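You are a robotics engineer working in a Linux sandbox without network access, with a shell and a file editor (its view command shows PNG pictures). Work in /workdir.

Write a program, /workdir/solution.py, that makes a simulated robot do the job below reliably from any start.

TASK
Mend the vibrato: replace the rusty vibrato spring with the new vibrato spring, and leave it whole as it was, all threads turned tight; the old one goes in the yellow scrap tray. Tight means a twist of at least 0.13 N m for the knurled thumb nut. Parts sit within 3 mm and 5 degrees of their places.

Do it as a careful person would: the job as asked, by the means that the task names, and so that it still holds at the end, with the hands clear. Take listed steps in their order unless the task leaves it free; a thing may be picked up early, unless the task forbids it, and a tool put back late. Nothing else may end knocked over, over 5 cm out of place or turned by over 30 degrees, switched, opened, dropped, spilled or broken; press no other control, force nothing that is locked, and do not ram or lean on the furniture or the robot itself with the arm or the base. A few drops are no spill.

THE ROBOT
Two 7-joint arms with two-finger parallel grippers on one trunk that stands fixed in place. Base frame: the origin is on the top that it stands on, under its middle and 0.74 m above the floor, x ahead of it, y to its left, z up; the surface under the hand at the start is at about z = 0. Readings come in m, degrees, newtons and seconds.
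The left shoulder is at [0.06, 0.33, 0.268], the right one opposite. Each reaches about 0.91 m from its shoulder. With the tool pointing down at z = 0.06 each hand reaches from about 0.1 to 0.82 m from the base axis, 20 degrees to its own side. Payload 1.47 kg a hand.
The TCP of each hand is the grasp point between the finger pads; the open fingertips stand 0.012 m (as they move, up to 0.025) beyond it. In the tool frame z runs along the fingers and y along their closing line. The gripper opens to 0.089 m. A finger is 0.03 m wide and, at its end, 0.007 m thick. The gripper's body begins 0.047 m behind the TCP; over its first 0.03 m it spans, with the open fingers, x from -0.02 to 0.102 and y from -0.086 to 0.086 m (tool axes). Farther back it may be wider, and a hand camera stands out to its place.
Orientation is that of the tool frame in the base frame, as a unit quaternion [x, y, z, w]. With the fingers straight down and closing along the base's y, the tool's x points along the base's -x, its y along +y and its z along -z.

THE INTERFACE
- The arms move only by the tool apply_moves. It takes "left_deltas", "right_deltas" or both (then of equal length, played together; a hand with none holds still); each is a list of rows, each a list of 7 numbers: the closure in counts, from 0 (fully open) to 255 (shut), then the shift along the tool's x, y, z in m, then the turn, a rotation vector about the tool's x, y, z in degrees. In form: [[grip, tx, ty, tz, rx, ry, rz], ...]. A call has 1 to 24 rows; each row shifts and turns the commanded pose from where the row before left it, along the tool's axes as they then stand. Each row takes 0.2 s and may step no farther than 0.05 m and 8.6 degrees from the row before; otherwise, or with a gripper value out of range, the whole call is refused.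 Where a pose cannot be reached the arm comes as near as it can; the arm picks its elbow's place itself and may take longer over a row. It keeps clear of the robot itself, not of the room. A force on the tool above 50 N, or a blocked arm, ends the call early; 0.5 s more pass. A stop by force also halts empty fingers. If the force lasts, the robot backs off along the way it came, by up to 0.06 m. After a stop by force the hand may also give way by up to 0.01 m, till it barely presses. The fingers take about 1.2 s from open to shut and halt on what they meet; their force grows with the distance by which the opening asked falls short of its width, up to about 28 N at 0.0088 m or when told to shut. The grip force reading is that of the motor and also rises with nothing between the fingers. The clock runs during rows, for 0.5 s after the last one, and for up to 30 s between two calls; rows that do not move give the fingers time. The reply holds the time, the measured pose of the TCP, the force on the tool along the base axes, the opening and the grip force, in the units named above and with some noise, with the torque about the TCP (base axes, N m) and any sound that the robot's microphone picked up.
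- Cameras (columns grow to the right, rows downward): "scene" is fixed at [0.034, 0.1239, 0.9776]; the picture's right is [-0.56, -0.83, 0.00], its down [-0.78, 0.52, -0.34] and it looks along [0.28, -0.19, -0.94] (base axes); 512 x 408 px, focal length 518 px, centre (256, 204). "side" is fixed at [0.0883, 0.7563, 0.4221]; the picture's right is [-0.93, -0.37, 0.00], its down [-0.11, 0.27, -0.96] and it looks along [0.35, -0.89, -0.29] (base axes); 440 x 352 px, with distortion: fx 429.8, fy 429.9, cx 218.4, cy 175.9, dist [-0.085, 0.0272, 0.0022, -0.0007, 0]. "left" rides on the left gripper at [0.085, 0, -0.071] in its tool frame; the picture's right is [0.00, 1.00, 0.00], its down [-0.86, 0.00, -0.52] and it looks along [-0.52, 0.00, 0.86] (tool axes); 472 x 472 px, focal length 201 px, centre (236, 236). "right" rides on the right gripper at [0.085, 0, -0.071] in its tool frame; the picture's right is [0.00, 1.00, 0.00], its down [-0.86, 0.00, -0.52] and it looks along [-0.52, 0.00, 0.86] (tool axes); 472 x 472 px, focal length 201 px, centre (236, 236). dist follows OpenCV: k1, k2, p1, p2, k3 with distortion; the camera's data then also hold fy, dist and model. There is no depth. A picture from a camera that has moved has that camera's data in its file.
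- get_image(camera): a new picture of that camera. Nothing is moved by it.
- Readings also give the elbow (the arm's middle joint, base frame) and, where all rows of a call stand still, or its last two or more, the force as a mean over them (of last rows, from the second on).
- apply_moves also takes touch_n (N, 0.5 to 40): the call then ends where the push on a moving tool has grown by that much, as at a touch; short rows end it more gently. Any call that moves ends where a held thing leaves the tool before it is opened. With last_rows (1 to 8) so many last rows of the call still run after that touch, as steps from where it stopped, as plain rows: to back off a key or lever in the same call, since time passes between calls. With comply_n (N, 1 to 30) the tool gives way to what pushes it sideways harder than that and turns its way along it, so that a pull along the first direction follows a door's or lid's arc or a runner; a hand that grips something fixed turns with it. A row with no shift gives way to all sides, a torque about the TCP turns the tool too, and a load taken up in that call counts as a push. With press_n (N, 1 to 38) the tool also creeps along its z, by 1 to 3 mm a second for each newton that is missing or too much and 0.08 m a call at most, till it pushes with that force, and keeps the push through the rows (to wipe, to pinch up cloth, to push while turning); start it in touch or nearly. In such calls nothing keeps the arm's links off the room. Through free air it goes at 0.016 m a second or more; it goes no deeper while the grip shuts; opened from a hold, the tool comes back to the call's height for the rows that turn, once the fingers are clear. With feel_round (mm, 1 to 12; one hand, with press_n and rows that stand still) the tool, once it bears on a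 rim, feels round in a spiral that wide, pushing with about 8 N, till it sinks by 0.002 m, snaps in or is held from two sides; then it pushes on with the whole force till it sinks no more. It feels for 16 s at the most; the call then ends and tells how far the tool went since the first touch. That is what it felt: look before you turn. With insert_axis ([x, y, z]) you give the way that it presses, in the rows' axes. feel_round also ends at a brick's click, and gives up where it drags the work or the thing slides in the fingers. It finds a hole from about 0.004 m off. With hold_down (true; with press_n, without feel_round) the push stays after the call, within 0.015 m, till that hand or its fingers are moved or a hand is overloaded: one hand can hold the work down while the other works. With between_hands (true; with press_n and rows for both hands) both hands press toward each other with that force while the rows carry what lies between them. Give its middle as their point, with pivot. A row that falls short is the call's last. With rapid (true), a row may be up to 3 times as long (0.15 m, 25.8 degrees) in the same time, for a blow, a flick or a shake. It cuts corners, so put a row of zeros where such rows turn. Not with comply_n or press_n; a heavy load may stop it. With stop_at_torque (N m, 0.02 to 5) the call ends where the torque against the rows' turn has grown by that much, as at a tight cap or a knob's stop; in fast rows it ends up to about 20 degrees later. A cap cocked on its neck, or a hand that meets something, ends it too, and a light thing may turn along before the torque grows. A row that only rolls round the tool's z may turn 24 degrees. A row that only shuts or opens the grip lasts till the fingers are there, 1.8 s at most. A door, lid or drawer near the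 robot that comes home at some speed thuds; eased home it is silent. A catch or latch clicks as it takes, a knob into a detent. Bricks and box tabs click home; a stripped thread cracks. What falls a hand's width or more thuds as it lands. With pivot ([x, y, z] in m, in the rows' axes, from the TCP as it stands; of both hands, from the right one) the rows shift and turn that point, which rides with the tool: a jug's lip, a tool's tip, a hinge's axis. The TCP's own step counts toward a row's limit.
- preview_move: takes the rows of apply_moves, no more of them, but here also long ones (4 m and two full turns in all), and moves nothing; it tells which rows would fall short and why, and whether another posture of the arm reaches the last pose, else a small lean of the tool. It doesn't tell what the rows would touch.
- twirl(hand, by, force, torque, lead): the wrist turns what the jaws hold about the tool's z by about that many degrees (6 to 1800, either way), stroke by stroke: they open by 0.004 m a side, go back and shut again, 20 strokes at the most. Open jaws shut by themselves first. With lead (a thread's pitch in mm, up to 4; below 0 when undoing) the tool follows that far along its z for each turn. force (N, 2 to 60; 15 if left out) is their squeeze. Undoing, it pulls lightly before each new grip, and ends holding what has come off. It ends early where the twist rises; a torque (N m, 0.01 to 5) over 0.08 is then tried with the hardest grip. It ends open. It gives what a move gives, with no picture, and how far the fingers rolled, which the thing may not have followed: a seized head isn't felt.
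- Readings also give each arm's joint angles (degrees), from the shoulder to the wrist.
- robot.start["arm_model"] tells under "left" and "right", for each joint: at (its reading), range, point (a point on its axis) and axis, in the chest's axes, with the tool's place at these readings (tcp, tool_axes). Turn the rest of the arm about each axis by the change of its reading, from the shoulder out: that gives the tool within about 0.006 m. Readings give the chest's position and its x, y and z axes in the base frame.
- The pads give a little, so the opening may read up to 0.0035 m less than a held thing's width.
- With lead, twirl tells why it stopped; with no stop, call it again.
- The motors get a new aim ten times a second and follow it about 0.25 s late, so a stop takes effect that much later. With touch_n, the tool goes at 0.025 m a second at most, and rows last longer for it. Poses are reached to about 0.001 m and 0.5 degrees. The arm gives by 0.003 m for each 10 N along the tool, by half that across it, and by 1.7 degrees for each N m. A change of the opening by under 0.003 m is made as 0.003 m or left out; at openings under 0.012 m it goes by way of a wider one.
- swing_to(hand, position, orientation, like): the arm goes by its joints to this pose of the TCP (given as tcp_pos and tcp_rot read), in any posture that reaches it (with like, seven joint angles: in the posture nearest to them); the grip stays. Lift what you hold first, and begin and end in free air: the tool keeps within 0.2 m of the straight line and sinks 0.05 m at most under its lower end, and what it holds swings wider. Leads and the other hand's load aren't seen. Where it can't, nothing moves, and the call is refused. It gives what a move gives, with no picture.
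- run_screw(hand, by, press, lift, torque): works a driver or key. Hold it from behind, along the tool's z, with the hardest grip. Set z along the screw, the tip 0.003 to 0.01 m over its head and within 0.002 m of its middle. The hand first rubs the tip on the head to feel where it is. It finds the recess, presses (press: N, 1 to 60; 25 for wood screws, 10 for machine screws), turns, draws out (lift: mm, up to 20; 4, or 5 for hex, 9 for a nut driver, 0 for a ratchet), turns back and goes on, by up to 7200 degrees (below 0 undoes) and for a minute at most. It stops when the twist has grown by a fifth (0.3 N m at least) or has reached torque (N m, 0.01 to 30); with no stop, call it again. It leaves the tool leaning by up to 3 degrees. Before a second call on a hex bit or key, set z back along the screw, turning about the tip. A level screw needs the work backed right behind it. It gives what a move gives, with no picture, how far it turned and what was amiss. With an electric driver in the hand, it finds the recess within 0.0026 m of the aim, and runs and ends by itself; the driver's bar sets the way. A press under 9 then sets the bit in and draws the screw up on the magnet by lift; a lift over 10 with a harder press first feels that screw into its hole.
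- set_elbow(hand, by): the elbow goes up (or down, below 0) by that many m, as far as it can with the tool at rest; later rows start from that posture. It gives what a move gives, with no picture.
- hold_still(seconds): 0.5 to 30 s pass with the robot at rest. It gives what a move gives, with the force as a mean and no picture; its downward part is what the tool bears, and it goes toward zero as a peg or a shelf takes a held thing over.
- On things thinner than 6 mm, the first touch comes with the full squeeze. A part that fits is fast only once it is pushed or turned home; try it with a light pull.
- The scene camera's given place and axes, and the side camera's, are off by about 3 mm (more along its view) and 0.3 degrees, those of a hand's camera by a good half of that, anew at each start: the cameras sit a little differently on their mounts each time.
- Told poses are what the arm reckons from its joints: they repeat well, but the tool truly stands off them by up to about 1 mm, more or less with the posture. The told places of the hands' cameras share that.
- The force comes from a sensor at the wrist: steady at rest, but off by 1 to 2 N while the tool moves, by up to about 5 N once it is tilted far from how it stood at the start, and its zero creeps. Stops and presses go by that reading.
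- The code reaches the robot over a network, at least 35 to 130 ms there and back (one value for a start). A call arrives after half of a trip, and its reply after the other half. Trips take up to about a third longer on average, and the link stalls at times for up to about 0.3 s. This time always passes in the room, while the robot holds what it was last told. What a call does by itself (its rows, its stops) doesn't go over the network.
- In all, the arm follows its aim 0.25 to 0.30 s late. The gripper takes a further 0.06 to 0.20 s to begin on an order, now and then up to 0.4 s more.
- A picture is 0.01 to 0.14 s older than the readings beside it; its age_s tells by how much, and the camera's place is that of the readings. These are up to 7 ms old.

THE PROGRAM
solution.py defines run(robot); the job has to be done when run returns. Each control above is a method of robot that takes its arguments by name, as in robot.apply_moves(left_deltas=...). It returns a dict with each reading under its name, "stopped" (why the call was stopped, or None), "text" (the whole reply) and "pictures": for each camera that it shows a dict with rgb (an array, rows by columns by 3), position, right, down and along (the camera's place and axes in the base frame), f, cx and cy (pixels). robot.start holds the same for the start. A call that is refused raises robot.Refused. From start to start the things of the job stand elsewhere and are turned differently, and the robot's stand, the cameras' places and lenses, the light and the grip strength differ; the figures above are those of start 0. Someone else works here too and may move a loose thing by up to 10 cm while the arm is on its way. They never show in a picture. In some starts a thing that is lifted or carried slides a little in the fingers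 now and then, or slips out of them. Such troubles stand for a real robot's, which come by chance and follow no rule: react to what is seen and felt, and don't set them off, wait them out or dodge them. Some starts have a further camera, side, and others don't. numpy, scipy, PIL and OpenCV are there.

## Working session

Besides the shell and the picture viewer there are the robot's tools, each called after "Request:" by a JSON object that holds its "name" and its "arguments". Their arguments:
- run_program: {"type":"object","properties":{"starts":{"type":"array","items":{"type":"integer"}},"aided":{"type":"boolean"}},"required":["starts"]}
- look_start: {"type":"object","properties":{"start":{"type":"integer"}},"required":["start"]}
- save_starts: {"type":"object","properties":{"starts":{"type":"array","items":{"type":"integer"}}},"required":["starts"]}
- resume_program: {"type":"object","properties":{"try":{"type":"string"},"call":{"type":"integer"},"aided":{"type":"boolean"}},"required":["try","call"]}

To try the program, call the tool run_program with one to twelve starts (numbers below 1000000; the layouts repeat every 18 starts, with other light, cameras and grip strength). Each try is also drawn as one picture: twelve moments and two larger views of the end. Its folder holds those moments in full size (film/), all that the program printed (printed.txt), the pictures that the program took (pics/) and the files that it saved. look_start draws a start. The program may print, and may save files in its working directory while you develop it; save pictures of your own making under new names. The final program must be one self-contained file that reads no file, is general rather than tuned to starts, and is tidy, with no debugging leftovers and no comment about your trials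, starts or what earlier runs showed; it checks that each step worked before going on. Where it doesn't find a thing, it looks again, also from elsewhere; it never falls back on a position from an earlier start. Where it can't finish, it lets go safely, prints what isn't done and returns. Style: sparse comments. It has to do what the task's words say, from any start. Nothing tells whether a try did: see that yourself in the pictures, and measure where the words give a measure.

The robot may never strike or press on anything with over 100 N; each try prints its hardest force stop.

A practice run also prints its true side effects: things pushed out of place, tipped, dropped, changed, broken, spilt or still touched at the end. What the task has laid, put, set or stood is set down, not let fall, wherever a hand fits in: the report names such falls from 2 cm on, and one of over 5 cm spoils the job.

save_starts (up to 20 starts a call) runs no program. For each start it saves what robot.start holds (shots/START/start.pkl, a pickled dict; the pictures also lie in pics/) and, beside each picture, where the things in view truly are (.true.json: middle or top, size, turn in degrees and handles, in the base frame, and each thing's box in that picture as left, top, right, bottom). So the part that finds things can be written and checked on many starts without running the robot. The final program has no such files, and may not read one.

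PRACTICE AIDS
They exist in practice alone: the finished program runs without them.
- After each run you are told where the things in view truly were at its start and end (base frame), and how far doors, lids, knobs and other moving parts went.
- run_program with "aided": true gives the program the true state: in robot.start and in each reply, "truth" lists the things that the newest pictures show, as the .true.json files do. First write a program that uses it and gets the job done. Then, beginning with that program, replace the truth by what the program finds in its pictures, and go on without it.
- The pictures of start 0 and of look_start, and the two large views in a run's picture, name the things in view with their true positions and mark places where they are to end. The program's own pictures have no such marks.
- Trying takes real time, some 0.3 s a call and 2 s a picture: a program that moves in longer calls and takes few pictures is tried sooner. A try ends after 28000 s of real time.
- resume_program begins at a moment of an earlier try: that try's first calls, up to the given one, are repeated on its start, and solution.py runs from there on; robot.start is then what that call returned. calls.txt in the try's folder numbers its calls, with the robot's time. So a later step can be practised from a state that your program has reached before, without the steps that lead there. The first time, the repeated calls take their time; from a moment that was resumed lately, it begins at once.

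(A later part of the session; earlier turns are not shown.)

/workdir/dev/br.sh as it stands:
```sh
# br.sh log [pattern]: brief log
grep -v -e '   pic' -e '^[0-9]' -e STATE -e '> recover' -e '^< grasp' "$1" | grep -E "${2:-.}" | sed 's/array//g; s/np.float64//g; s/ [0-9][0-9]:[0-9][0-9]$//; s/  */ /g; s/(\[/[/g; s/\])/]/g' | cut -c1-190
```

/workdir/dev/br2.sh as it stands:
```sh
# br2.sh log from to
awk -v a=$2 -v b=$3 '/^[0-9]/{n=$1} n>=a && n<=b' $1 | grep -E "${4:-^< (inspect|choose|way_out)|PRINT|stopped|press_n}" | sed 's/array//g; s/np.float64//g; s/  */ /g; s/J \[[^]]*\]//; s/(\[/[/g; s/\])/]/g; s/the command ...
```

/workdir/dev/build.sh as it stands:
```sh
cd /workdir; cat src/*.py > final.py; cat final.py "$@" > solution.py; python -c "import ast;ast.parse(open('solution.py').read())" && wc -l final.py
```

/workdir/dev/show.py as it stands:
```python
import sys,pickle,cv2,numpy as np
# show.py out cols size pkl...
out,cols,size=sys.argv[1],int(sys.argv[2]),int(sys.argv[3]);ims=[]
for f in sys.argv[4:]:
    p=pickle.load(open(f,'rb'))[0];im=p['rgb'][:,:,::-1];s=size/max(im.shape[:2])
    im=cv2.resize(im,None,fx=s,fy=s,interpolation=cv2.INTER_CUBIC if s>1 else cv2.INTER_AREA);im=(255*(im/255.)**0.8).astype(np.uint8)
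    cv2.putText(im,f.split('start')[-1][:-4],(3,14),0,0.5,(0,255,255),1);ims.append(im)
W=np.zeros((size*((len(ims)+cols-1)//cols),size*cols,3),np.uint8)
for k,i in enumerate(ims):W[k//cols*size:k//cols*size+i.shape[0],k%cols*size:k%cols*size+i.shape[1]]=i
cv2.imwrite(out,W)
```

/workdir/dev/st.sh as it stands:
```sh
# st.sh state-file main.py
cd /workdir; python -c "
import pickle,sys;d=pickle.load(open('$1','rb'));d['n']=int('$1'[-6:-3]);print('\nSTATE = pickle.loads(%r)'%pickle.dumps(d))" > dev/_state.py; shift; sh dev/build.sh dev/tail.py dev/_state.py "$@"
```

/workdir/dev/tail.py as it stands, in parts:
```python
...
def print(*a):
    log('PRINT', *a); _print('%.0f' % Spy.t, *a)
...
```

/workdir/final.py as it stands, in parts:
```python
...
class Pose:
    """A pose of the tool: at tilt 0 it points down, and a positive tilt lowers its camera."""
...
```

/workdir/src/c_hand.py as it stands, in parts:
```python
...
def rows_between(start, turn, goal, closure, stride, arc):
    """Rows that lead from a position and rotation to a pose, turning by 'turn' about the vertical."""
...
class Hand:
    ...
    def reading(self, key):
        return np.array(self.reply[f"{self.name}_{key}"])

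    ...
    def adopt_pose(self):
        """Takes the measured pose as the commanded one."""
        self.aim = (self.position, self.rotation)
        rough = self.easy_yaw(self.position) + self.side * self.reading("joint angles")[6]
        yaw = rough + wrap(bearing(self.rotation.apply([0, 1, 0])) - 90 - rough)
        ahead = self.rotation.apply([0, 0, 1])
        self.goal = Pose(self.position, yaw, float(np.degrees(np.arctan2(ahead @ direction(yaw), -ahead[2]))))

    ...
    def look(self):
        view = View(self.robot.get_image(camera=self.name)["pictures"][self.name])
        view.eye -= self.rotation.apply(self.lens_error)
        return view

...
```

Request:
{"name": "run_program", "arguments": {"starts": [0,1,2,3,4,5,6,7,8,9,10,11], "aided": true}}

```text
start 0: the program ran to its end; ended at 804 s after 331 calls; force stops 0; side effects: none; picture: runs/046_start0/film.png
truly, at the start (base frame, m): new vibrato spring middle [0.208, -0.142, 0.013], turned -145.0 degrees; vibrato arm middle [0.282, 0.073, 0.066], turned -90.0 degrees; fibre washer middle [0.282, 0.03, 0.072], turned -90.0 degrees; knurled thumb nut middle [0.282, 0.03, 0.079], turned -90.0 degrees; rusty vibrato spring middle [0.282, 0.03, 0.048], turned -90.0 degrees; scrap tray top [0.303, -0.205, 0.016], turned -90.0 degrees; yellow scrap tray middle [0.303, -0.205, 0.024], turned -90.0 degrees; vibrato tailpiece middle [0.318, 0.03, 0.048], turned -90.0 degrees; vibrato leaflet middle [0.608, 0.068, 0.133], turned -85.0 degrees; grey work board middle [0.333, 0.04, 0.012], turned -90.0 degrees
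truly, at the end (base frame, m): new vibrato spring middle [0.282, 0.03, 0.048], turned -54.0 degrees; vibrato arm middle [0.282, 0.073, 0.066], turned -91.0 degrees; fibre washer middle [0.282, 0.03, 0.072], turned -94.0 degrees; knurled thumb nut middle [0.282, 0.03, 0.079], turned -68.0 degrees; rusty vibrato spring middle [0.302, -0.206, 0.029], turned -106.0 degrees; scrap tray top [0.303, -0.205, 0.016], turned -90.0 degrees; polishing cloth middle [0.196, -0.53, 0.018], its own corners [[0.13, -0.466, 0.001], [0.102, -0.546, 0.023], [0.252, -0.526, 0.001], [0.221, -0.424, 0.001]], 25% lying open; yellow scrap tray middle [0.303, -0.205, 0.024], turned -90.0 degrees
298 STAGED rusty  [  5. -56.] -> [   3. -138.   25.] 0
298 Setback: staged.
482 STAGED washer [68. 36.] -> [61. 20. 36.] 0
482 Setback: staged.
569 STAGED thumb  [89. 47.] -> [207.  40.  10.] 90
569 Setback: staged.
804 The vibrato is mended.

start 1: the program ran to its end; ended at 829 s after 319 calls; force stops 0; side effects: none; picture: runs/046_start1/film.png
truly, at the start (base frame, m): new vibrato spring middle [0.126, -0.115, 0.013], turned -8.0 degrees; vibrato arm middle [0.232, 0.073, 0.066], turned -90.0 degrees; fibre washer middle [0.232, 0.03, 0.072], turned -90.0 degrees; knurled thumb nut middle [0.232, 0.03, 0.079], turned -90.0 degrees; rusty vibrato spring middle [0.232, 0.03, 0.048], turned -90.0 degrees; scrap tray top [0.253, -0.205, 0.016], turned -90.0 degrees; vibrato leaflet middle [0.568, 0.077, 0.133], turned -89.0 degrees; yellow scrap tray middle [0.253, -0.205, 0.024], turned -90.0 degrees; vibrato tailpiece middle [0.268, 0.03, 0.048], turned -90.0 degrees; grey work board middle [0.283, 0.04, 0.012], turned -90.0 degrees
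truly, at the end (base frame, m): new vibrato spring middle [0.232, 0.031, 0.048], turned -138.0 degrees; vibrato arm middle [0.231, 0.074, 0.066], turned -90.0 degrees; fibre washer middle [0.231, 0.031, 0.072], turned -82.0 degrees; knurled thumb nut middle [0.231, 0.031, 0.079], turned -137.0 degrees; rusty vibrato spring middle [0.254, -0.205, 0.029], turned -91.0 degrees; scrap tray top [0.253, -0.204, 0.016], turned -90.0 degrees; polishing cloth middle [0.146, -0.53, 0.018], its own corners [[0.08, -0.466, 0.001], [0.052, -0.546, 0.023], [0.202, -0.526, 0.001], [0.171, -0.424, 0.001]], 25% lying open; yellow scrap tray middle [0.253, -0.204, 0.024], turned -90.0 degrees
235 STAGED thumb  [52. 27.] -> [51. 27. 40.] 0
235 Setback: staged.
300 STAGED washer [45. 24.] -> [44. 23. 36.] 0
300 Setback: staged.
433 STAGED new sp [-24. -32.] -> [-153.  -46.   11.] 90
433 Setback: staged.
829 The vibrato is mended.

start 2: the program ran to its end; ended at 893 s after 397 calls; force stops 0; side effects: none; picture: runs/046_start2/film.png
truly, at the start (base frame, m): new vibrato spring middle [0.296, -0.081, 0.025], turned -116.0 degrees; vibrato arm middle [0.282, 0.123, 0.066], turned -90.0 degrees; fibre washer middle [0.282, 0.08, 0.072], turned -90.0 degrees; knurled thumb nut middle [0.282, 0.08, 0.079], turned -90.0 degrees; rusty vibrato spring middle [0.282, 0.08, 0.048], turned -90.0 degrees; scrap tray top [0.303, -0.155, 0.016], turned -90.0 degrees; vibrato leaflet middle [0.623, 0.118, 0.133], turned -91.0 degrees; yellow scrap tray middle [0.303, -0.155, 0.024], turned -90.0 degrees; vibrato tailpiece middle [0.318, 0.08, 0.048], turned -90.0 degrees; grey work board middle [0.333, 0.09, 0.012], turned -90.0 degrees
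truly, at the end (base frame, m): new vibrato spring middle [0.283, 0.08, 0.048], turned -115.0 degrees; vibrato arm middle [0.281, 0.123, 0.066], turned -90.0 degrees; fibre washer middle [0.282, 0.08, 0.072], turned -83.0 degrees; knurled thumb nut middle [0.282, 0.08, 0.079], turned -171.0 degrees; rusty vibrato spring middle [0.303, -0.152, 0.029], turned -97.0 degrees; scrap tray top [0.304, -0.155, 0.016], turned -90.0 degrees; polishing cloth middle [0.196, -0.48, 0.018], its own corners [[0.13, -0.416, 0.001], [0.102, -0.496, 0.023], [0.252, -0.476, 0.001], [0.221, -0.374, 0.001]], 25% lying open; yellow scrap tray middle [0.304, -0.155, 0.024], turned -90.0 degrees; folded red t-shirt middle [0.172, -0.742, 0.029], turned -89.0 degrees; folded red t-shirt middle [0.179, -0.739, 0.009], turned -91.0 degrees
228 STAGED thumb  [61. 33.] -> [67.  1. 40.] 180
228 Setback: staged.
322 STAGED rusty  [  2. -16.] -> [  1. -19.  52.] 5
322 Setback: staged.
523 STAGED washer [40. 21.] -> [40. 22. 36.] 0
523 Setback: staged.
581 Setback: the grip missed the washer.
668 Setback: the thumb nut slid past the start of its thread, and has been turned over.
686 Setback: the thumb nut slipped out of the fingers.
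893 The vibrato is mended.

start 3: the program ran to its end; ended at 896 s after 359 calls; force stops 0; side effects: none; picture: runs/046_start3/film.png
truly, at the start (base frame, m): new vibrato spring middle [0.236, -0.175, 0.025], turned 178.0 degrees; vibrato arm middle [0.232, 0.023, 0.066], turned -90.0 degrees; fibre washer middle [0.232, -0.02, 0.072], turned -90.0 degrees; knurled thumb nut middle [0.232, -0.02, 0.079], turned -90.0 degrees; rusty vibrato spring middle [0.232, -0.02, 0.048], turned -90.0 degrees; scrap tray top [0.253, -0.255, 0.016], turned -90.0 degrees; vibrato leaflet middle [0.555, 0.027, 0.133], turned -90.0 degrees; yellow scrap tray middle [0.253, -0.255, 0.024], turned -90.0 degrees; vibrato tailpiece middle [0.268, -0.02, 0.048], turned -90.0 degrees; grey work board middle [0.283, -0.01, 0.012], turned -90.0 degrees
truly, at the end (base frame, m): new vibrato spring middle [0.232, -0.02, 0.048], turned 179.0 degrees; vibrato arm middle [0.232, 0.023, 0.066], turned -90.0 degrees; fibre washer middle [0.231, -0.02, 0.072], turned -163.0 degrees; knurled thumb nut middle [0.232, -0.02, 0.079], turned 56.0 degrees; rusty vibrato spring middle [0.253, -0.255, 0.029], turned -149.0 degrees; scrap tray top [0.253, -0.254, 0.016], turned -90.0 degrees; yellow scrap tray middle [0.253, -0.254, 0.024], turned -90.0 degrees; polishing cloth middle [0.146, -0.58, 0.018], its own corners [[0.08, -0.516, 0.001], [0.052, -0.596, 0.023], [0.202, -0.576, 0.001], [0.171, -0.474, 0.001]], 25% lying open
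248 STAGED thumb  [91. 49.] -> [216.  11.  10.] 90
248 Setback: staged.
284 Setback: the fingers met something on their way to the thumb nut.
366 STAGED washer [52. 26.] -> [33. 24. 36.] 0
366 Setback: staged.
468 STAGED rusty  [  8. -48.] -> [  69. -126.   25.] 180
468 Setback: staged.
700 Setback: the thumb nut slid past the start of its thread, and has been turned over.
896 The vibrato is mended.

start 4: the program ran to its end; ended at 1100 s after 539 calls; force stops 0; side effects: none; picture: runs/046_start4/film.png
truly, at the start (base frame, m): new vibrato spring middle [0.086, -0.164, 0.013], turned -6.0 degrees; vibrato arm middle [0.182, 0.073, 0.066], turned -90.0 degrees; fibre washer middle [0.182, 0.03, 0.072], turned -90.0 degrees; knurled thumb nut middle [0.182, 0.03, 0.079], turned -90.0 degrees; rusty vibrato spring middle [0.182, 0.03, 0.048], turned -90.0 degrees; scrap tray top [0.203, -0.205, 0.016], turned -90.0 degrees; vibrato leaflet middle [0.521, -0.041, 0.133], turned -91.0 degrees; vibrato tailpiece middle [0.218, 0.03, 0.048], turned -90.0 degrees; grey work board middle [0.233, 0.04, 0.012], turned -90.0 degrees; yellow scrap tray middle [0.203, -0.205, 0.024], turned -90.0 degrees
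truly, at the end (base frame, m): new vibrato spring middle [0.182, 0.032, 0.048], turned -11.0 degrees; vibrato arm middle [0.183, 0.075, 0.066], turned -91.0 degrees; fibre washer middle [0.182, 0.031, 0.072], turned -89.0 degrees; knurled thumb nut middle [0.182, 0.032, 0.079], turned -138.0 degrees; rusty vibrato spring middle [0.218, -0.203, 0.027], turned -90.0 degrees; scrap tray top [0.203, -0.203, 0.016], turned -90.0 degrees; polishing cloth middle [0.096, -0.53, 0.018], its own corners [[0.03, -0.466, 0.001], [0.002, -0.546, 0.023], [0.152, -0.526, 0.001], [0.121, -0.424, 0.001]], 25% lying open; yellow scrap tray middle [0.203, -0.203, 0.024], turned -90.0 degrees
234 STAGED thumb  [47. 26.] -> [47. 27. 40.] 0
234 Setback: staged.
345 STAGED rusty  [  3. -29.] -> [236. -16.  11.] 90
345 Setback: staged.
404 Setback: the fingers met something on their way to the rusty spring.
558 Setback: the rusty spring is not in the tray.
578 Setback: the grip missed the rusty spring.
619 Setback: the left hand has no way to get at the new spring.
679 STAGED new sp [ 20. -20.] -> [ 17. -20.  47.] 0
679 Setback: staged.
1100 The vibrato is mended.

start 5: the program ran to its end; ended at 744 s after 268 calls; force stops 0; side effects: none; picture: runs/046_start5/film.png
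truly, at the start (base frame, m): new vibrato spring middle [0.336, -0.076, 0.025], turned 45.0 degrees; vibrato arm middle [0.282, 0.123, 0.066], turned -90.0 degrees; fibre washer middle [0.282, 0.08, 0.072], turned -90.0 degrees; knurled thumb nut middle [0.282, 0.08, 0.079], turned -90.0 degrees; rusty vibrato spring middle [0.282, 0.08, 0.048], turned -90.0 degrees; scrap tray top [0.303, -0.155, 0.016], turned -90.0 degrees; vibrato leaflet middle [0.609, 0.093, 0.133], turned -86.0 degrees; vibrato tailpiece middle [0.318, 0.08, 0.048], turned -90.0 degrees; grey work board middle [0.333, 0.09, 0.012], turned -90.0 degrees; yellow scrap tray middle [0.303, -0.155, 0.024], turned -90.0 degrees
truly, at the end (base frame, m): new vibrato spring middle [0.281, 0.08, 0.048], turned 45.0 degrees; vibrato arm middle [0.283, 0.123, 0.066], turned -91.0 degrees; fibre washer middle [0.282, 0.08, 0.072], turned -91.0 degrees; knurled thumb nut middle [0.282, 0.08, 0.079], turned -134.0 degrees; rusty vibrato spring middle [0.304, -0.155, 0.029], turned -90.0 degrees; scrap tray top [0.304, -0.155, 0.016], turned -90.0 degrees; polishing cloth middle [0.196, -0.48, 0.018], its own corners [[0.13, -0.416, 0.001], [0.101, -0.496, 0.023], [0.252, -0.476, 0.001], [0.221, -0.374, 0.001]], 25% lying open; yellow scrap tray middle [0.304, -0.155, 0.024], turned -90.0 degrees; folded red t-shirt middle [0.172, -0.742, 0.029], turned -89.0 degrees; folded red t-shirt middle [0.179, -0.739, 0.009], turned -91.0 degrees
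230 STAGED thumb  [74. 40.] -> [218.  21.  10.] 90
230 Setback: staged.
262 Setback: the fingers met something on their way to the thumb nut.
744 The vibrato is mended.

start 6: the program ran to its end; ended at 925 s after 391 calls; force stops 0; side effects: none; picture: runs/046_start6/film.png
truly, at the start (base frame, m): new vibrato spring middle [0.21, -0.14, 0.013], turned 62.0 degrees; vibrato arm middle [0.282, 0.073, 0.066], turned -90.0 degrees; fibre washer middle [0.282, 0.03, 0.072], turned -90.0 degrees; knurled thumb nut middle [0.282, 0.03, 0.079], turned -90.0 degrees; rusty vibrato spring middle [0.282, 0.03, 0.048], turned -90.0 degrees; scrap tray top [0.303, -0.205, 0.016], turned -90.0 degrees; yellow scrap tray middle [0.303, -0.205, 0.024], turned -90.0 degrees; vibrato tailpiece middle [0.318, 0.03, 0.048], turned -90.0 degrees; vibrato leaflet middle [0.605, 0.07, 0.133], turned -94.0 degrees; grey work board middle [0.333, 0.04, 0.012], turned -90.0 degrees
truly, at the end (base frame, m): new vibrato spring middle [0.281, 0.029, 0.048], turned 164.0 degrees; vibrato arm middle [0.282, 0.072, 0.066], turned -91.0 degrees; fibre washer middle [0.282, 0.029, 0.072], turned 60.0 degrees; knurled thumb nut middle [0.282, 0.029, 0.079], turned 167.0 degrees; rusty vibrato spring middle [0.301, -0.209, 0.027], turned -180.0 degrees; scrap tray top [0.302, -0.207, 0.016], turned -90.0 degrees; polishing cloth middle [0.196, -0.53, 0.018], its own corners [[0.13, -0.466, 0.001], [0.102, -0.546, 0.023], [0.252, -0.526, 0.001], [0.221, -0.424, 0.001]], 25% lying open; yellow scrap tray middle [0.302, -0.207, 0.024], turned -90.0 degrees
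239 STAGED thumb  [82. 44.] -> [134.  44.  22.] 90
239 Setback: staged.
292 STAGED washer [82. 43.] -> [176.  36.   2.] 180
292 Setback: staged.
338 Setback: the vibrato arm slipped out of the fingers.
391 STAGED rusty  [  3. -74.] -> [  57. -179.   23.] 90
391 Setback: staged.
409 Setback: the fingers met something on their way to the rusty spring.
432 Setback: the fingers met something on their way to the rusty spring.
729 Setback: the thumb nut slid past the start of its thread, and has been turned over.
925 The vibrato is mended.

start 7: the program ran to its end; ended at 721 s after 247 calls; force stops 0; side effects: none; picture: runs/046_start7/film.png
truly, at the start (base frame, m): new vibrato spring middle [0.178, -0.085, 0.013], turned -14.0 degrees; vibrato arm middle [0.282, 0.123, 0.066], turned -90.0 degrees; fibre washer middle [0.282, 0.08, 0.072], turned -90.0 degrees; knurled thumb nut middle [0.282, 0.08, 0.079], turned -90.0 degrees; rusty vibrato spring middle [0.282, 0.08, 0.048], turned -90.0 degrees; scrap tray top [0.303, -0.155, 0.016], turned -90.0 degrees; vibrato tailpiece middle [0.318, 0.08, 0.048], turned -90.0 degrees; vibrato leaflet middle [0.608, 0.081, 0.133], turned -85.0 degrees; grey work board middle [0.333, 0.09, 0.012], turned -90.0 degrees; yellow scrap tray middle [0.303, -0.155, 0.024], turned -90.0 degrees
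truly, at the end (base frame, m): new vibrato spring middle [0.281, 0.079, 0.048], turned 114.0 degrees; vibrato arm middle [0.282, 0.123, 0.066], turned -91.0 degrees; fibre washer middle [0.281, 0.079, 0.072], turned -90.0 degrees; knurled thumb nut middle [0.282, 0.08, 0.079], turned 32.0 degrees; rusty vibrato spring middle [0.304, -0.155, 0.029], turned -90.0 degrees; scrap tray top [0.303, -0.155, 0.016], turned -90.0 degrees; polishing cloth middle [0.196, -0.48, 0.018], its own corners [[0.13, -0.416, 0.001], [0.101, -0.496, 0.023], [0.252, -0.476, 0.001], [0.221, -0.374, 0.001]], 25% lying open; yellow scrap tray middle [0.303, -0.155, 0.024], turned -90.0 degrees; folded red t-shirt middle [0.172, -0.742, 0.029], turned -89.0 degrees; folded red t-shirt middle [0.179, -0.739, 0.009], turned -91.0 degrees
357 STAGED new sp [-26. -41.] -> [-97. -48.  11.] 90
357 Setback: staged.
721 The vibrato is mended.

start 8: the program ran to its end; ended at 3063 s after 2342 calls; force stops 0; side effects: vb spring on the floor; picture: runs/046_start8/film.png
truly, at the start (base frame, m): new vibrato spring middle [0.259, -0.066, 0.025], turned -64.0 degrees; vibrato arm middle [0.282, 0.123, 0.066], turned -90.0 degrees; fibre washer middle [0.282, 0.08, 0.072], turned -90.0 degrees; knurled thumb nut middle [0.282, 0.08, 0.079], turned -90.0 degrees; rusty vibrato spring middle [0.282, 0.08, 0.048], turned -90.0 degrees; scrap tray top [0.264, -0.16, 0.016], turned -37.0 degrees; vibrato leaflet middle [0.615, -0.026, 0.133], turned -88.0 degrees; yellow scrap tray middle [0.264, -0.16, 0.024], turned -37.0 degrees; vibrato tailpiece middle [0.318, 0.08, 0.048], turned -90.0 degrees; grey work board middle [0.333, 0.09, 0.012], turned -90.0 degrees
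truly, at the end (base frame, m): new vibrato spring middle [-0.6, 0.922, -0.729], turned 20.0 degrees; vibrato arm middle [0.392, 0.279, 0.017], turned -90.0 degrees; fibre washer middle [0.418, 0.154, 0.025], turned 102.0 degrees; knurled thumb nut middle [0.418, 0.154, 0.018], turned 90.0 degrees; rusty vibrato spring middle [0.265, -0.159, 0.029], turned -90.0 degrees; scrap tray top [0.264, -0.16, 0.016], turned -37.0 degrees; polishing cloth middle [0.196, -0.48, 0.018], its own corners [[0.13, -0.416, 0.001], [0.102, -0.496, 0.023], [0.252, -0.476, 0.001], [0.221, -0.374, 0.001]], 25% lying open; yellow scrap tray middle [0.264, -0.16, 0.024], turned -37.0 degrees; folded red t-shirt middle [0.172, -0.742, 0.029], turned -89.0 degrees; folded red t-shirt middle [0.179, -0.739, 0.009], turned -91.0 degrees
252 STAGED washer [68. 36.] -> [67.  6. 36.] 180
252 Setback: staged.
360 STAGED new sp [ -7. -47.] -> [-302. -207.   11.] 90
360 Setback: staged.
678 Setback: the new spring was not found.
1032 Setback: the new spring was not found.
1331 Setback: the new spring was not found.
1618 Setback: the new spring was not found.
1915 Setback: the new spring was not found.
2168 Setback: the left hand has no way to get at the new spring.
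2493 Setback: the new spring was not found.
2730 Setback: the left hand has no way to get at the new spring.
3060 Setback: the new spring was not found.
3063 Not done: fit the new spring, fit the vibrato arm, fit the washer, fit the thumb nut.

start 9: the program ran to its end; ended at 835 s after 347 calls; force stops 0; side effects: none; picture: runs/046_start9/film.png
truly, at the start (base frame, m): new vibrato spring middle [0.202, -0.096, 0.013], turned 15.0 degrees; vibrato arm middle [0.282, 0.123, 0.066], turned -90.0 degrees; fibre washer middle [0.282, 0.08, 0.072], turned -90.0 degrees; knurled thumb nut middle [0.282, 0.08, 0.079], turned -90.0 degrees; rusty vibrato spring middle [0.282, 0.08, 0.048], turned -90.0 degrees; scrap tray top [0.315, -0.151, 0.016], turned -77.0 degrees; vibrato leaflet middle [0.609, 0.009, 0.133], turned -95.0 degrees; yellow scrap tray middle [0.315, -0.151, 0.024], turned -77.0 degrees; vibrato tailpiece middle [0.318, 0.08, 0.048], turned -90.0 degrees; grey work board middle [0.333, 0.09, 0.012], turned -90.0 degrees
truly, at the end (base frame, m): new vibrato spring middle [0.282, 0.08, 0.048], turned -69.0 degrees; vibrato arm middle [0.282, 0.123, 0.066], turned -91.0 degrees; fibre washer middle [0.281, 0.079, 0.072], turned -90.0 degrees; knurled thumb nut middle [0.282, 0.08, 0.079], turned -15.0 degrees; rusty vibrato spring middle [0.314, -0.15, 0.027], turned 180.0 degrees; scrap tray top [0.315, -0.152, 0.016], turned -77.0 degrees; polishing cloth middle [0.196, -0.48, 0.018], its own corners [[0.13, -0.416, 0.001], [0.101, -0.496, 0.023], [0.252, -0.476, 0.001], [0.221, -0.374, 0.001]], 25% lying open; yellow scrap tray middle [0.315, -0.152, 0.024], turned -77.0 degrees; folded red t-shirt middle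 [0.172, -0.742, 0.029], turned -89.0 degrees; folded red t-shirt middle [0.179, -0.739, 0.009], turned -91.0 degrees
232 Setback: the thumb nut slipped out of the fingers.
323 Setback: the vibrato arm slipped out of the fingers.
379 STAGED rusty  [  6. -72.] -> [  -3. -169.   23.] 90
379 Setback: staged.
400 Setback: the rusty spring slipped out of the fingers.
474 Setback: the grip missed the new spring.
516 STAGED new sp [-20. -54.] -> [-112.  -43.   13.] 0
516 Setback: staged.
835 The vibrato is mended.

start 10: the program ran to its end; ended at 999 s after 433 calls; force stops 1, the hardest at 50 N; side effects: none; picture: runs/046_start10/film.png
truly, at the start (base frame, m): new vibrato spring middle [0.193, -0.119, 0.011], turned 90.0 degrees; vibrato arm middle [0.282, 0.123, 0.066], turned -90.0 degrees; fibre washer middle [0.282, 0.08, 0.072], turned -90.0 degrees; knurled thumb nut middle [0.282, 0.08, 0.079], turned -90.0 degrees; rusty vibrato spring middle [0.282, 0.08, 0.048], turned -90.0 degrees; scrap tray top [0.303, -0.155, 0.016], turned -90.0 degrees; vibrato leaflet middle [0.612, 0.127, 0.133], turned -91.0 degrees; yellow scrap tray middle [0.303, -0.155, 0.024], turned -90.0 degrees; vibrato tailpiece middle [0.318, 0.08, 0.048], turned -90.0 degrees; grey work board middle [0.333, 0.09, 0.012], turned -90.0 degrees
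truly, at the end (base frame, m): new vibrato spring middle [0.282, 0.08, 0.048], turned 166.0 degrees; vibrato arm middle [0.281, 0.123, 0.066], turned -90.0 degrees; fibre washer middle [0.281, 0.08, 0.072], turned -92.0 degrees; knurled thumb nut middle [0.281, 0.08, 0.079], turned 101.0 degrees; rusty vibrato spring middle [0.304, -0.153, 0.029], turned -90.0 degrees; scrap tray top [0.303, -0.155, 0.016], turned -90.0 degrees; polishing cloth middle [0.196, -0.48, 0.018], its own corners [[0.13, -0.416, 0.001], [0.102, -0.496, 0.023], [0.252, -0.476, 0.001], [0.221, -0.374, 0.001]], 25% lying open; yellow scrap tray middle [0.303, -0.155, 0.024], turned -90.0 degrees; folded red t-shirt middle [0.172, -0.742, 0.029], turned -89.0 degrees; folded red t-shirt middle [0.179, -0.739, 0.009], turned -91.0 degrees
264 STAGED washer [35. 18.] -> [24. 19. 36.] 180
264 Setback: staged.
326 Setback: the fingers met something on their way to the washer.
521 STAGED new sp [ 55. -58.] -> [ 57. -59.  47.] 180
521 Setback: staged.
750 STAGED thumb  [67. 36.] -> [ 62. -15.  40.] 0
750 Setback: staged.
761 Setback: the fingers met something on their way to the thumb nut.
999 The vibrato is mended.

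start 11: the program ran to its end; ended at 992 s after 421 calls; force stops 0; side effects: none; picture: runs/046_start11/film.png
truly, at the start (base frame, m): new vibrato spring middle [0.211, -0.093, 0.013], turned -34.0 degrees; vibrato arm middle [0.282, 0.123, 0.066], turned -90.0 degrees; fibre washer middle [0.282, 0.08, 0.072], turned -90.0 degrees; knurled thumb nut middle [0.282, 0.08, 0.079], turned -90.0 degrees; rusty vibrato spring middle [0.282, 0.08, 0.048], turned -90.0 degrees; scrap tray top [0.303, -0.155, 0.016], turned -90.0 degrees; vibrato leaflet middle [0.602, 0.119, 0.133], turned -81.0 degrees; yellow scrap tray middle [0.303, -0.155, 0.024], turned -90.0 degrees; vibrato tailpiece middle [0.318, 0.08, 0.048], turned -90.0 degrees; grey work board middle [0.333, 0.09, 0.012], turned -90.0 degrees
truly, at the end (base frame, m): new vibrato spring middle [0.282, 0.082, 0.048], turned -47.0 degrees; vibrato arm middle [0.283, 0.124, 0.066], turned -92.0 degrees; fibre washer middle [0.282, 0.081, 0.072], turned -83.0 degrees; knurled thumb nut middle [0.282, 0.081, 0.079], turned -32.0 degrees; rusty vibrato spring middle [0.303, -0.15, 0.029], turned -86.0 degrees; scrap tray top [0.303, -0.156, 0.016], turned -91.0 degrees; polishing cloth middle [0.196, -0.48, 0.018], its own corners [[0.13, -0.416, 0.001], [0.102, -0.496, 0.023], [0.252, -0.476, 0.001], [0.221, -0.374, 0.001]], 25% lying open; yellow scrap tray middle [0.303, -0.156, 0.024], turned -91.0 degrees; folded red t-shirt middle [0.172, -0.742, 0.029], turned -89.0 degrees; folded red t-shirt middle [0.179, -0.739, 0.009], turned -91.0 degrees
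316 STAGED rusty  [ -0. -15.] -> [ -6. -16.  51.] 14
316 Setback: staged.
346 Setback: the grip missed the rusty spring.
373 Setback: the grip missed the rusty spring.
503 STAGED new sp [ 51. -52.] -> [  55. -182.   25.] 180
503 Setback: staged.
683 STAGED washer [95. 49.] -> [117.  52.  19.] 27
683 Setback: staged.
697 Setback: the fingers met something on their way to the washer.
992 The vibrato is mended.
```

```bash
cd /workdir; grep -n -i "above\|50 N\|force on the tool" runs/046_start10/log.txt | grep -v TOUCH | cut -c1-260; n=$(grep -i "50 N\|exceed\|above" runs/046_start10/log.txt | grep -v TOUCH | head -1 | awk '{print $1}'); echo $n; sh dev/br2.sh runs/046_start10/log.txt $((n-14)) $((n+6)) . | grep -v ' pic '; echo; sh dev/br.sh runs/046_start8/log.txt 'inspect S|inspect None|PRINT' | sed -n '1,22p'
```

```text
104:75    l 294.4 apply 11 {'press_n': 4} [0.3092, 0.0966, 0.0607] Fz 1.2 op 0.0 J [5, -6, 39, 154, 8, 30, 37] stopped in row 3 (left hand): the force on the tool passed its limit at 50 N (the rea 
75
61 l 272.0 apply 11 [0.3087, 0.0971, 0.1324] Fz -0.1 op 0.0  
62 l 274.8 apply 11 {3} [0.309, 0.0972, 0.0775] Fz -0.3 op 0.0  
63 l 276.8 apply 7 {3.0} [0.309, 0.0971, 0.0639] Fz -0.1 op 0.0  
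64 l 278.2 apply 4 [0.3088, 0.0965, 0.1322] Fz -0.3 op 0.0  
> inspect left washer S[0.3027 0.0972 0.0376] lean 18 head 2.6 q 0.66) 14:20
65 l 281.0 apply 11 [0.2631, 0.1419, 0.1323] Fz -0.4 op 0.0888  
67 l 282.4 apply 2 [0.3436, 0.1422, 0.1317] Fz -0.5 op 0.0888  
69 l 283.9 apply 2 [0.3574, 0.092, 0.1315] Fz -0.6 op 0.0888  
< inspect S[0.302 0.0976 0.0355] lean 0 head 0.0 q 0.67) (([0.304, 0.099, 0.036], -91.0, 180), 'err', [-2. , -1.4, -0.5])
> draw_out left washer S[0.302 0.0976 0.0355] lean 0 head 0.0 q 0.67) 14:26
> way_out washer S[0.302 0.0976 0.0355] lean 0 head 0.0 q 0.67) 14:26
< way_out [ 0.026 -0.015 0. ] 
< choose P[0.308 0.0976 0.062 ] 180 0) 
72 l 288.3 apply 11 [0.3076, 0.0976, 0.1315] Fz -0.3 op 0.0  
73 l 291.3 apply 12 {3} [0.3079, 0.0979, 0.0719] Fz -0.1 op 0.0  
74 l 293.4 apply 7 {3.0} [0.3085, 0.0974, 0.0606] Fz 0.5 op 0.0   7 (left hand): TOUCH; 
75 l 294.4 apply 11 {'press_n': 4} [0.3092, 0.0966, 0.0607] Fz 1.2 op 0.0   3 (left hand): the force on the tool passed its limit 
76 l 295.8 apply 4 [0.3093, 0.0966, 0.1323] Fz -0.2 op 0.0  
> inspect left washer S[0.328 0.0826 0.0355] lean 0 head 0.0 q 0.67) 14:34
77 l 298.6 apply 11 [0.2888, 0.128, 0.1321] Fz -0.2 op 0.0888  
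79 l 299.6 apply 2 [0.3687, 0.1282, 0.1321] Fz -0.1 op 0.0888  
< inspect S[0.3037 0.0968 0.0355] lean 0 head 0.0 q 0.74) (([0.305, 0.098, 0.036], -91.0, 180), 'err', [-1.3, -1.2, -0.5])
> draw_out left washer S[0.3037 0.0968 0.0355] lean 0 head 0.0 q 0.74) 14:37
> way_out washer S[0.3037 0.0968 0.0355] lean 0 head 0.0 q 0.74) 14:37
< way_out [ 0.026 -0.015 0. ] 
< choose P[0.3097 0.0968 0.062 ] 180 0) 

PRINT STAGED washer [68. 36.] -> [67. 6. 36.] 180
PRINT Setback: staged.
< inspect S[0.3513 0.087 0.0355] lean 0 head 0.0 q 0.58) ('truth', ([0.35 , 0.087, 0.036], 103.0, 180), 'err', [ 1.3, -0. , -0.5])
< inspect S[ 0.2652 -0.159 0.0285] lean 0 head 0.0 q 0.77) ('truth', ([ 0.265, -0.159, 0.029], -90.0, 0), 'err', [ 0.2, -0. , -0.5])
< inspect S[ 0.2589 -0.0658 0.0245] lean 0 head 0.0 q 0.86) ('truth', ([ 0.259, -0.066, 0.025], -64.0, 0), 'err', [-0.1, 0.2, -0.5])
PRINT STAGED new sp [ -7. -47.] -> [-302. -207. 11.] 90
PRINT Setback: staged.
< inspect None ('truth', ([-0.6 , 0.922, -0.729], 20.0, 90), 'err', None)
< inspect None ('truth', ([-0.6 , 0.922, -0.729], 20.0, 90), 'err', None)
< inspect None ('truth', ([-0.6 , 0.922, -0.729], 20.0, 90), 'err', None)
< inspect None ('truth', ([-0.6 , 0.922, -0.729], 20.0, 90), 'err', None)
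< inspect None ('truth', ([-0.6 , 0.922, -0.729], 20.0, 90), 'err', None)
< inspect None ('truth', ([-0.6 , 0.922, -0.729], 20.0, 90), 'err', None)
< inspect None ('truth', ([-0.6 , 0.922, -0.729], 20.0, 90), 'err', None)
< inspect None ('truth', ([-0.6 , 0.922, -0.729], 20.0, 90), 'err', None)
< inspect None ('truth', ([-0.6 , 0.922, -0.729], 20.0, 90), 'err', None)
< inspect None ('truth', ([-0.6 , 0.922, -0.729], 20.0, 90), 'err', None)
< inspect None ('truth', ([-0.6 , 0.922, -0.729], 20.0, 90), 'err', None)
< inspect None ('truth', ([-0.6 , 0.922, -0.729], 20.0, 90), 'err', None)
< inspect None ('truth', ([-0.6 , 0.922, -0.729], 20.0, 90), 'err', None)
< inspect None ('truth', ([-0.6 , 0.922, -0.729], 20.0, 90), 'err', None)
< inspect None ('truth', ([-0.6 , 0.922, -0.729], 20.0, 90), 'err', None)
```

```bash
cd /workdir; sh dev/br2.sh runs/046_start10/log.txt 78 100 . | grep -v ' pic ' | cut -c1-120; grep -n "stopped in row 3 (left hand): the force on the tool passed" runs/046_start10/log.txt; grep -h "press_n': 4" runs/046_*/log.txt | cut -c1-100; python dev/show.py v.png 3 520 runs/046_start10/{066,070,078}_left.pkl
```

```text
79 l 299.6 apply 2 [0.3687, 0.1282, 0.1321] Fz -0.1 op 0.0888  
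< inspect S[0.3037 0.0968 0.0355] lean 0 head 0.0 q 0.74) (([0.305, 0.098, 0.036], -91.0, 180), 'err', [-1.3, -1.2, -0.5
> draw_out left washer S[0.3037 0.0968 0.0355] lean 0 head 0.0 q 0.74) 14:37
> way_out washer S[0.3037 0.0968 0.0355] lean 0 head 0.0 q 0.74) 14:37
< way_out [ 0.026 -0.015 0. ] 
< choose P[0.3097 0.0968 0.062 ] 180 0) 
82 l 303.3 apply 11 [0.3096, 0.0966, 0.1322] Fz -0.1 op 0.0  
83 l 306.5 apply 13 {3} [0.3093, 0.0969, 0.0721] Fz -0.2 op 0.0  
84 l 308.8 apply 8 {3.0} [0.3101, 0.0967, 0.0608] Fz 0.4 op 0.0   8 (left hand): TOUCH; 
85 l 311.6 apply 11 {'press_n': 4} [0.3362, 0.0813, 0.0606] Fz 4.0 op 0.0  
86 l 313.0 apply 4 [0.3358, 0.0811, 0.1315] Fz -0.1 op 0.0  
> inspect left washer S[0.3297 0.0818 0.0355] lean 0 head 0.0 q 0.74) 14:47
87 l 315.9 apply 11 [0.2893, 0.1271, 0.1317] Fz -0.3 op 0.0888  
89 l 317.3 apply 3 [0.3697, 0.1269, 0.131] Fz 0.1 op 0.0888  
< inspect S[0.3171 0.088 0.0355] lean 0 head 0.0 q 0.74) (([0.319, 0.089, 0.036], -91.0, 180), 'err', [-1.9, -1. , -0.5]
> grasp left washer S[0.3171 0.088 0.0355] lean 0 head 0.0 q 0.74) 14:51
< choose P[0.3171 0.088 0.056 ] 180 0) 
92 l 320.5 apply 11 [0.3165, 0.0882, 0.1314] Fz 0.0 op 0.0389  
93 l 323.3 apply 11 {3} [0.3164, 0.0883, 0.0785] Fz -0.4 op 0.0389  
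94 l 326.0 apply 12 {3.0} [0.3173, 0.0878, 0.0631] Fz 0.5 op 0.0389   11 (left hand): TOUCH; 
PRINT Setback: the fingers met something on their way to the washer.
> recover 14:56
95 l 327.4 apply 4 [0.3163, 0.0885, 0.1318] Fz -0.1 op 0.0389  
STATE 95
96 l 328.4 apply 1 [0.3167, 0.0883, 0.1696] Fz -0.3 op 0.0389  
97 l 331.1 apply 10 [0.2969, 0.4506, 0.2996] Fz -0.1 op 0.0389  
> inspect right washer S[0.3171 0.088 0.0355] lean 0 head 0.0 q 0.74) 14:59
98 r 335.4 apply 14 [0.3569, 0.043, 0.1328] Fz 0.2 op 0.0888  
100 r 337.3 apply 2 [0.2764, 0.0437, 0.1321] Fz 0.7 op 0.0888  
104:75    l 294.4 apply 11 {'press_n': 4} [0.3092, 0.0966, 0.0607] Fz 1.2 op 0.0 J [5, -6, 39, 154, 8, 30, 37] stopped in row 3 (left hand): the force on the tool passed its limit at 50 N (the rea 
51    l 254.1 apply 10 {'press_n': 4} [0.296, 0.0265, 0.0694] Fz 3.6 op 0.0 J [20, 0, 31, 145, -1, 3
95    l 315.9 apply 10 {'press_n': 4} [0.2946, 0.0231, 0.0615] Fz 1.4 op 0.0 J [33, 2, 19, 145, -1, 
75    l 294.4 apply 11 {'press_n': 4} [0.3092, 0.0966, 0.0607] Fz 1.2 op 0.0 J [5, -6, 39, 154, 8, 3
85    l 311.6 apply 11 {'press_n': 4} [0.3362, 0.0813, 0.0606] Fz 4.0 op 0.0 J [10, 0, 31, 148, 0, 3
106    r 349.1 apply 6 {'press_n': 4} [0.3296, 0.0833, 0.0603] Fz 4.0 op 0.0 J [-89, -22, 145, 122, 
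116    r 366.8 apply 5 {'press_n': 4} [0.34, 0.0828, 0.0601] Fz 3.8 op 0.0 J [-87, -24, 142, 121, 22
266    l 552.4 apply 6 {'press_n': 4} [0.3234, 0.0868, 0.0613] Fz 4.0 op 0.0 J [35, -2, 7, 151, 0, 3
276    l 566.7 apply 6 {'press_n': 4} [0.3351, 0.0837, 0.0614] Fz 3.6 op 0.0 J [49, 0, -7, 149, 0, 3
51    l 264.9 apply 6 {'press_n': 4} [0.432, -0.0101, 0.045] Fz 3.0 op 0.0 J [27, 23, 15, 120, -10, 
76    r 311.2 apply 5 {'press_n': 4} [0.4282, -0.0069, 0.0468] Fz 4.1 op 0.0 J [30, 20, 10, 123, -6,
120    l 383.1 apply 10 {'press_n': 4} [0.2857, -0.0223, 0.0612] Fz 3.2 op 0.0 J [86, 8, -28, 139, 7
130    l 398.6 apply 6 {'press_n': 4} [0.2896, -0.0184, 0.0613] Fz 2.9 op 0.0 J [78, 7, -21, 139, 5,
52    l 253.4 apply 10 {'press_n': 4} [0.2418, 0.026, 0.0698] Fz 4.3 op 0.0 J [33, -5, 25, 152, 4, 3
186    r 457.2 apply 15 {'press_n': 4} [0.3743, -0.0077, 0.0291] Fz 0.3 op 0.0 J [11, 20, 33, 132, -
412    l 757.4 apply 15 {'press_n': 4} [0.2368, 0.0344, 0.0811] Fz 0.2 op 0.0 J [59, -8, 0, 153, 0, 
422    l 773.3 apply 10 {'press_n': 4} [0.2357, 0.03, 0.0836] Fz 4.1 op 0.0 J [60, -8, -1, 152, 0, 3
52    l 247.9 apply 10 {'press_n': 4} [0.4809, 0.1253, 0.0424] Fz 0.2 op 0.0 J [13, 17, 12, 128, -7,
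73    r 285.7 apply 6 {'press_n': 4} [0.4832, 0.1162, 0.0353] Fz 2.8 op 0.0 J [-110, -45, 151, 90, 2
182    l 453.8 apply 11 {'press_n': 4} [0.348, -0.1208, 0.0592] Fz 6.8 op 0.0 J [41, 26, 17, 113, -1
50    l 254.4 apply 10 {'press_n': 4} [0.3438, 0.0797, 0.0801] Fz 3.0 op 0.0 J [10, -2, 30, 146, 2, 
```

View /workdir/v.png

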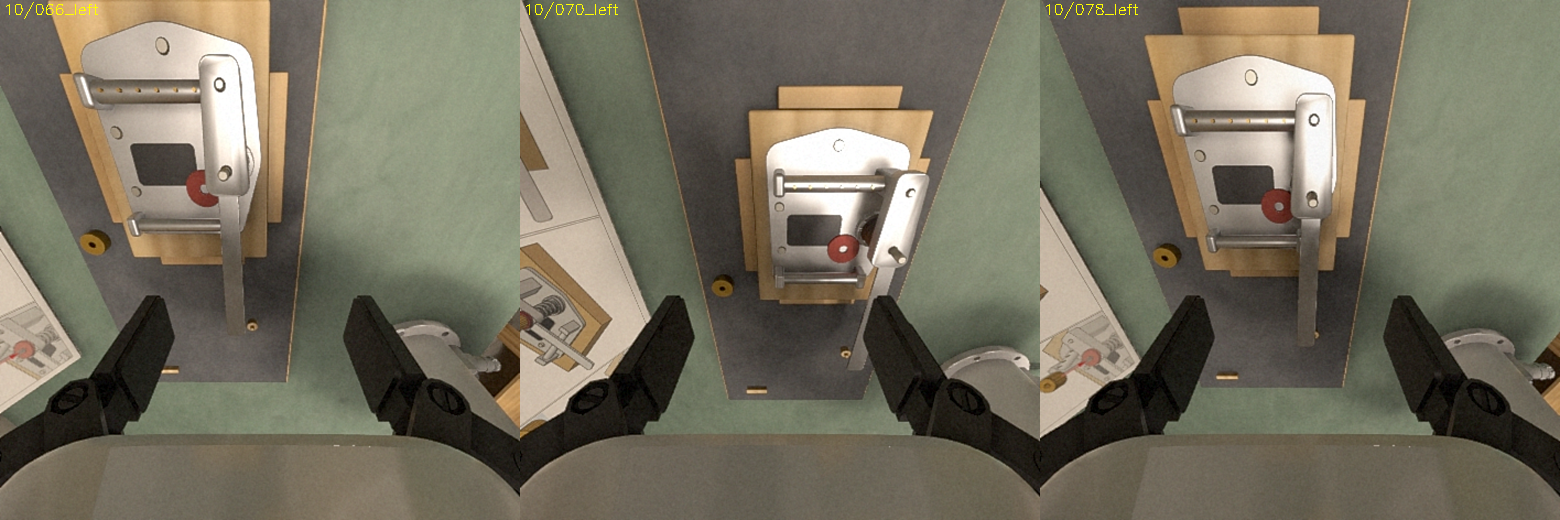

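```bash
cd /workdir; sed -n '72,76p' runs/046_start10/calls.txt | cut -c1-400; ls runs/046_start10/state_0*; cat > dev/m1.py <<'E'
def main(job):
    h = job.left; h.closure = 255
    goal = Pose(h.goal.position + np.array([0.026, -0.015, 0]), h.goal.yaw, h.goal.tilt)
    r = job.robot.apply_moves(left_deltas=rows_between(h.aim, 0, goal, 255, 0.003, 8.4), press_n=4, touch_n=12)
    print(r['text'][:900])
E
sh dev/st.sh $(ls runs/046_start10/state_0* | head -1) dev/m1.py
```

```text
72 288.3 s apply_moves
73 291.3 s apply_moves
74 293.4 s apply_moves
75 294.4 s apply_moves
76 295.8 s apply_moves
runs/046_start10/state_024.st
runs/046_start10/state_041.st
runs/046_start10/state_053.st
runs/046_start10/state_095.st
1471 final.py
```

Request:
{"name": "resume_program", "arguments": {"try": "046_start10", "call": 74, "aided": true}}

```text
start 10: the program ran to its end; ended at 294 s after 1 calls; force stops 1, the hardest at 50 N; side effects: vb washer is still touched; picture: runs/047_start10/film.png
truly, at the start (base frame, m): new vibrato spring middle [0.193, -0.119, 0.011], turned 90.0 degrees; vibrato arm middle [0.282, 0.123, 0.066], turned -90.0 degrees; fibre washer middle [0.282, 0.08, 0.072], turned -90.0 degrees; knurled thumb nut middle [0.282, 0.08, 0.079], turned -90.0 degrees; rusty vibrato spring middle [0.282, 0.08, 0.048], turned -90.0 degrees; scrap tray top [0.303, -0.155, 0.016], turned -90.0 degrees; vibrato leaflet middle [0.612, 0.127, 0.133], turned -91.0 degrees; yellow scrap tray middle [0.303, -0.155, 0.024], turned -90.0 degrees; vibrato tailpiece middle [0.318, 0.08, 0.048], turned -90.0 degrees; grey work board middle [0.333, 0.09, 0.012], turned -90.0 degrees
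truly, at the end (base frame, m): new vibrato spring middle [0.193, -0.119, 0.011], turned 90.0 degrees; vibrato arm middle [0.282, 0.124, 0.066], turned -90.0 degrees; fibre washer middle [0.305, 0.098, 0.036], turned -91.0 degrees; knurled thumb nut middle [0.416, 0.151, 0.018], turned 90.0 degrees; rusty vibrato spring middle [0.282, 0.081, 0.049], turned -90.0 degrees; scrap tray top [0.303, -0.155, 0.016], turned -90.0 degrees; vibrato tailpiece middle [0.318, 0.081, 0.048], turned -90.0 degrees; grey work board middle [0.333, 0.09, 0.012], turned -90.0 degrees; yellow scrap tray middle [0.303, -0.155, 0.024], turned -90.0 degrees; vibrato leaflet middle [0.612, 0.127, 0.133], turned -91.0 degrees; polishing cloth middle [0.196, -0.48, 0.018], its own corners [[0.13, -0.416, 0.001], [0.102, -0.496, 0.023], [0.252, -0.476, 0.001], [0.221, -0.374, 0.001]], 25% lying open; folded red t-shirt middle [0.172, -0.742, 0.029], turned -89.0 degrees; folded red t-shirt middle [0.179, -0.739, 0.009], turned -91.0 degrees
294 time_s: 294.4
left_tcp_pos: [0.3093, 0.0967, 0.0609]
left_tcp_rot: [1.0, 0.0, -0.003, -0.001]
left_contact_force: [-0.6, 0.4, 1.2]
left_ft_torque: [0.02, -0.06, 0.01]
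left_opening: 0.0
left_finger_force: 21.1
left_joint angles: [5.1, -6.4, 39.2, 154.6, 8.2, 30.9, 37.0]
left_elbow: [0.0649, 0.296, 0.5642]
right_tcp_pos: [0.299, -0.4496, 0.3022]
right_tcp_rot: [0.966, 0.259, 0.0, 0.001]
right_contact_force: [-0.8, 0.3, 0.7]
right_ft_torque: [-0.05, -0.1, 0.0]
right_opening: 0.0888
right_finger_force: 0.0
right_joint angles: [-167.0, 49.0, 153.7, 139.4, -19.6, 86.7, -33.9]
right_elbow: [-0.1199, -0.3951, 0.496]
left joints allow a turn about the tool's z of: [210.0, -180.0]
chest position: [-0.0001, -0.0, 0.268]
chest axes: [[1.0, 0.0, 0.0], [0.0, 1.0, 0.0], [0.0, 0.0, 1.0]]
stops so far: 1, the hardest at 50 N
stopped in row 3 (left hand): the force on the tool passed its limit at 50 N (th
```

```bash
cd /workdir; wc -l src/*.py | tail -1; ls runs | tail -3; grep -a "stopped in row" runs/047_start10/printed.txt runs/047_start10/log.txt | cut -c1-500; cat > dev/m1.py <<'E'
def main(job):
    h = job.left; h.closure = 255
    print('start', h.position, h.reading('contact_force'))
    for k in range(6):
        goal = Pose(h.goal.position + np.array([0.026, -0.015, 0]) / 20, h.goal.yaw, h.goal.tilt)
        r = job.robot.apply_moves(left_deltas=rows_between(h.aim, 0, goal, 255, 0.003, 8.4), press_n=4)
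        h.reply = r; h.adopt_pose()
        print(r['left_tcp_pos'], r['left_contact_force'], r['left_ft_torque'], (r['stopped'] or '')[:330])
        if r['stopped']: break
    h.look()
E
sh dev/st.sh runs/046_start10/state_024.st dev/m1.py
```

```text
 1471 total
046_start8
046_start9
047_start10
runs/047_start10/printed.txt:stopped in row 3 (left hand): the force on the tool passed its limit at 50 N (th
runs/047_start10/log.txt:25    l 294.4 apply 11 {'press_n': 4, 'touch_n': 12} [0.3093, 0.0967, 0.0609] Fz 1.2 op 0.0 J [5, -6, 39, 154, 8, 30, 37] stopped in row 3 (left hand): the force on the tool passed its limit at 50 N (the rea 
runs/047_start10/log.txt:stopped in row 3 (left hand): the force on the tool passed its limit at 50 N (th
1471 final.py
```

Request:
{"name": "resume_program", "arguments": {"try": "046_start10", "call": 74, "aided": true}}

```text
start 10: the program ran to its end; ended at 298 s after 7 calls; force stops 0; side effects: vb washer is still touched; picture: runs/048_start10/film.png
truly, at the start (base frame, m): new vibrato spring middle [0.193, -0.119, 0.011], turned 90.0 degrees; vibrato arm middle [0.282, 0.123, 0.066], turned -90.0 degrees; fibre washer middle [0.282, 0.08, 0.072], turned -90.0 degrees; knurled thumb nut middle [0.282, 0.08, 0.079], turned -90.0 degrees; rusty vibrato spring middle [0.282, 0.08, 0.048], turned -90.0 degrees; scrap tray top [0.303, -0.155, 0.016], turned -90.0 degrees; vibrato leaflet middle [0.612, 0.127, 0.133], turned -91.0 degrees; yellow scrap tray middle [0.303, -0.155, 0.024], turned -90.0 degrees; vibrato tailpiece middle [0.318, 0.08, 0.048], turned -90.0 degrees; grey work board middle [0.333, 0.09, 0.012], turned -90.0 degrees
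truly, at the end (base frame, m): new vibrato spring middle [0.193, -0.119, 0.011], turned 90.0 degrees; vibrato arm middle [0.282, 0.124, 0.066], turned -90.0 degrees; fibre washer middle [0.31, 0.095, 0.036], turned -91.0 degrees; knurled thumb nut middle [0.416, 0.151, 0.018], turned 90.0 degrees; rusty vibrato spring middle [0.282, 0.081, 0.049], turned -90.0 degrees; scrap tray top [0.303, -0.155, 0.016], turned -90.0 degrees; vibrato tailpiece middle [0.318, 0.081, 0.048], turned -90.0 degrees; grey work board middle [0.333, 0.09, 0.012], turned -90.0 degrees; yellow scrap tray middle [0.303, -0.155, 0.024], turned -90.0 degrees; vibrato leaflet middle [0.612, 0.127, 0.133], turned -91.0 degrees; polishing cloth middle [0.196, -0.48, 0.018], its own corners [[0.13, -0.416, 0.001], [0.102, -0.496, 0.023], [0.252, -0.476, 0.001], [0.221, -0.374, 0.001]], 25% lying open; folded red t-shirt middle [0.172, -0.742, 0.029], turned -89.0 degrees; folded red t-shirt middle [0.179, -0.739, 0.009], turned -91.0 degrees
0 start [0.3084 0.0973 0.061 ] [-0.2  0.2  0.5]
294 [0.3099, 0.0963, 0.0609] [-0.5, 0.4, 2.6] [-0.01, -0.05, 0.0] 
295 [0.3111, 0.0955, 0.0607] [-0.9, 0.3, 5.1] [0.03, -0.02, 0.02] 
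296 [0.3126, 0.0954, 0.0607] [-1.3, -0.2, 2.6] [0.01, -0.06, 0.0] 
297 [0.3137, 0.0941, 0.0608] [-1.5, 0.2, 3.4] [-0.01, -0.01, 0.0] 
297 [0.3153, 0.0929, 0.0608] [-1.8, 1.0, 5.9] [0.03, -0.02, 0.0] 
298 [0.3161, 0.0928, 0.0609] [-3.0, 0.4, 6.6] [0.03, 0.02, 0.0]
```

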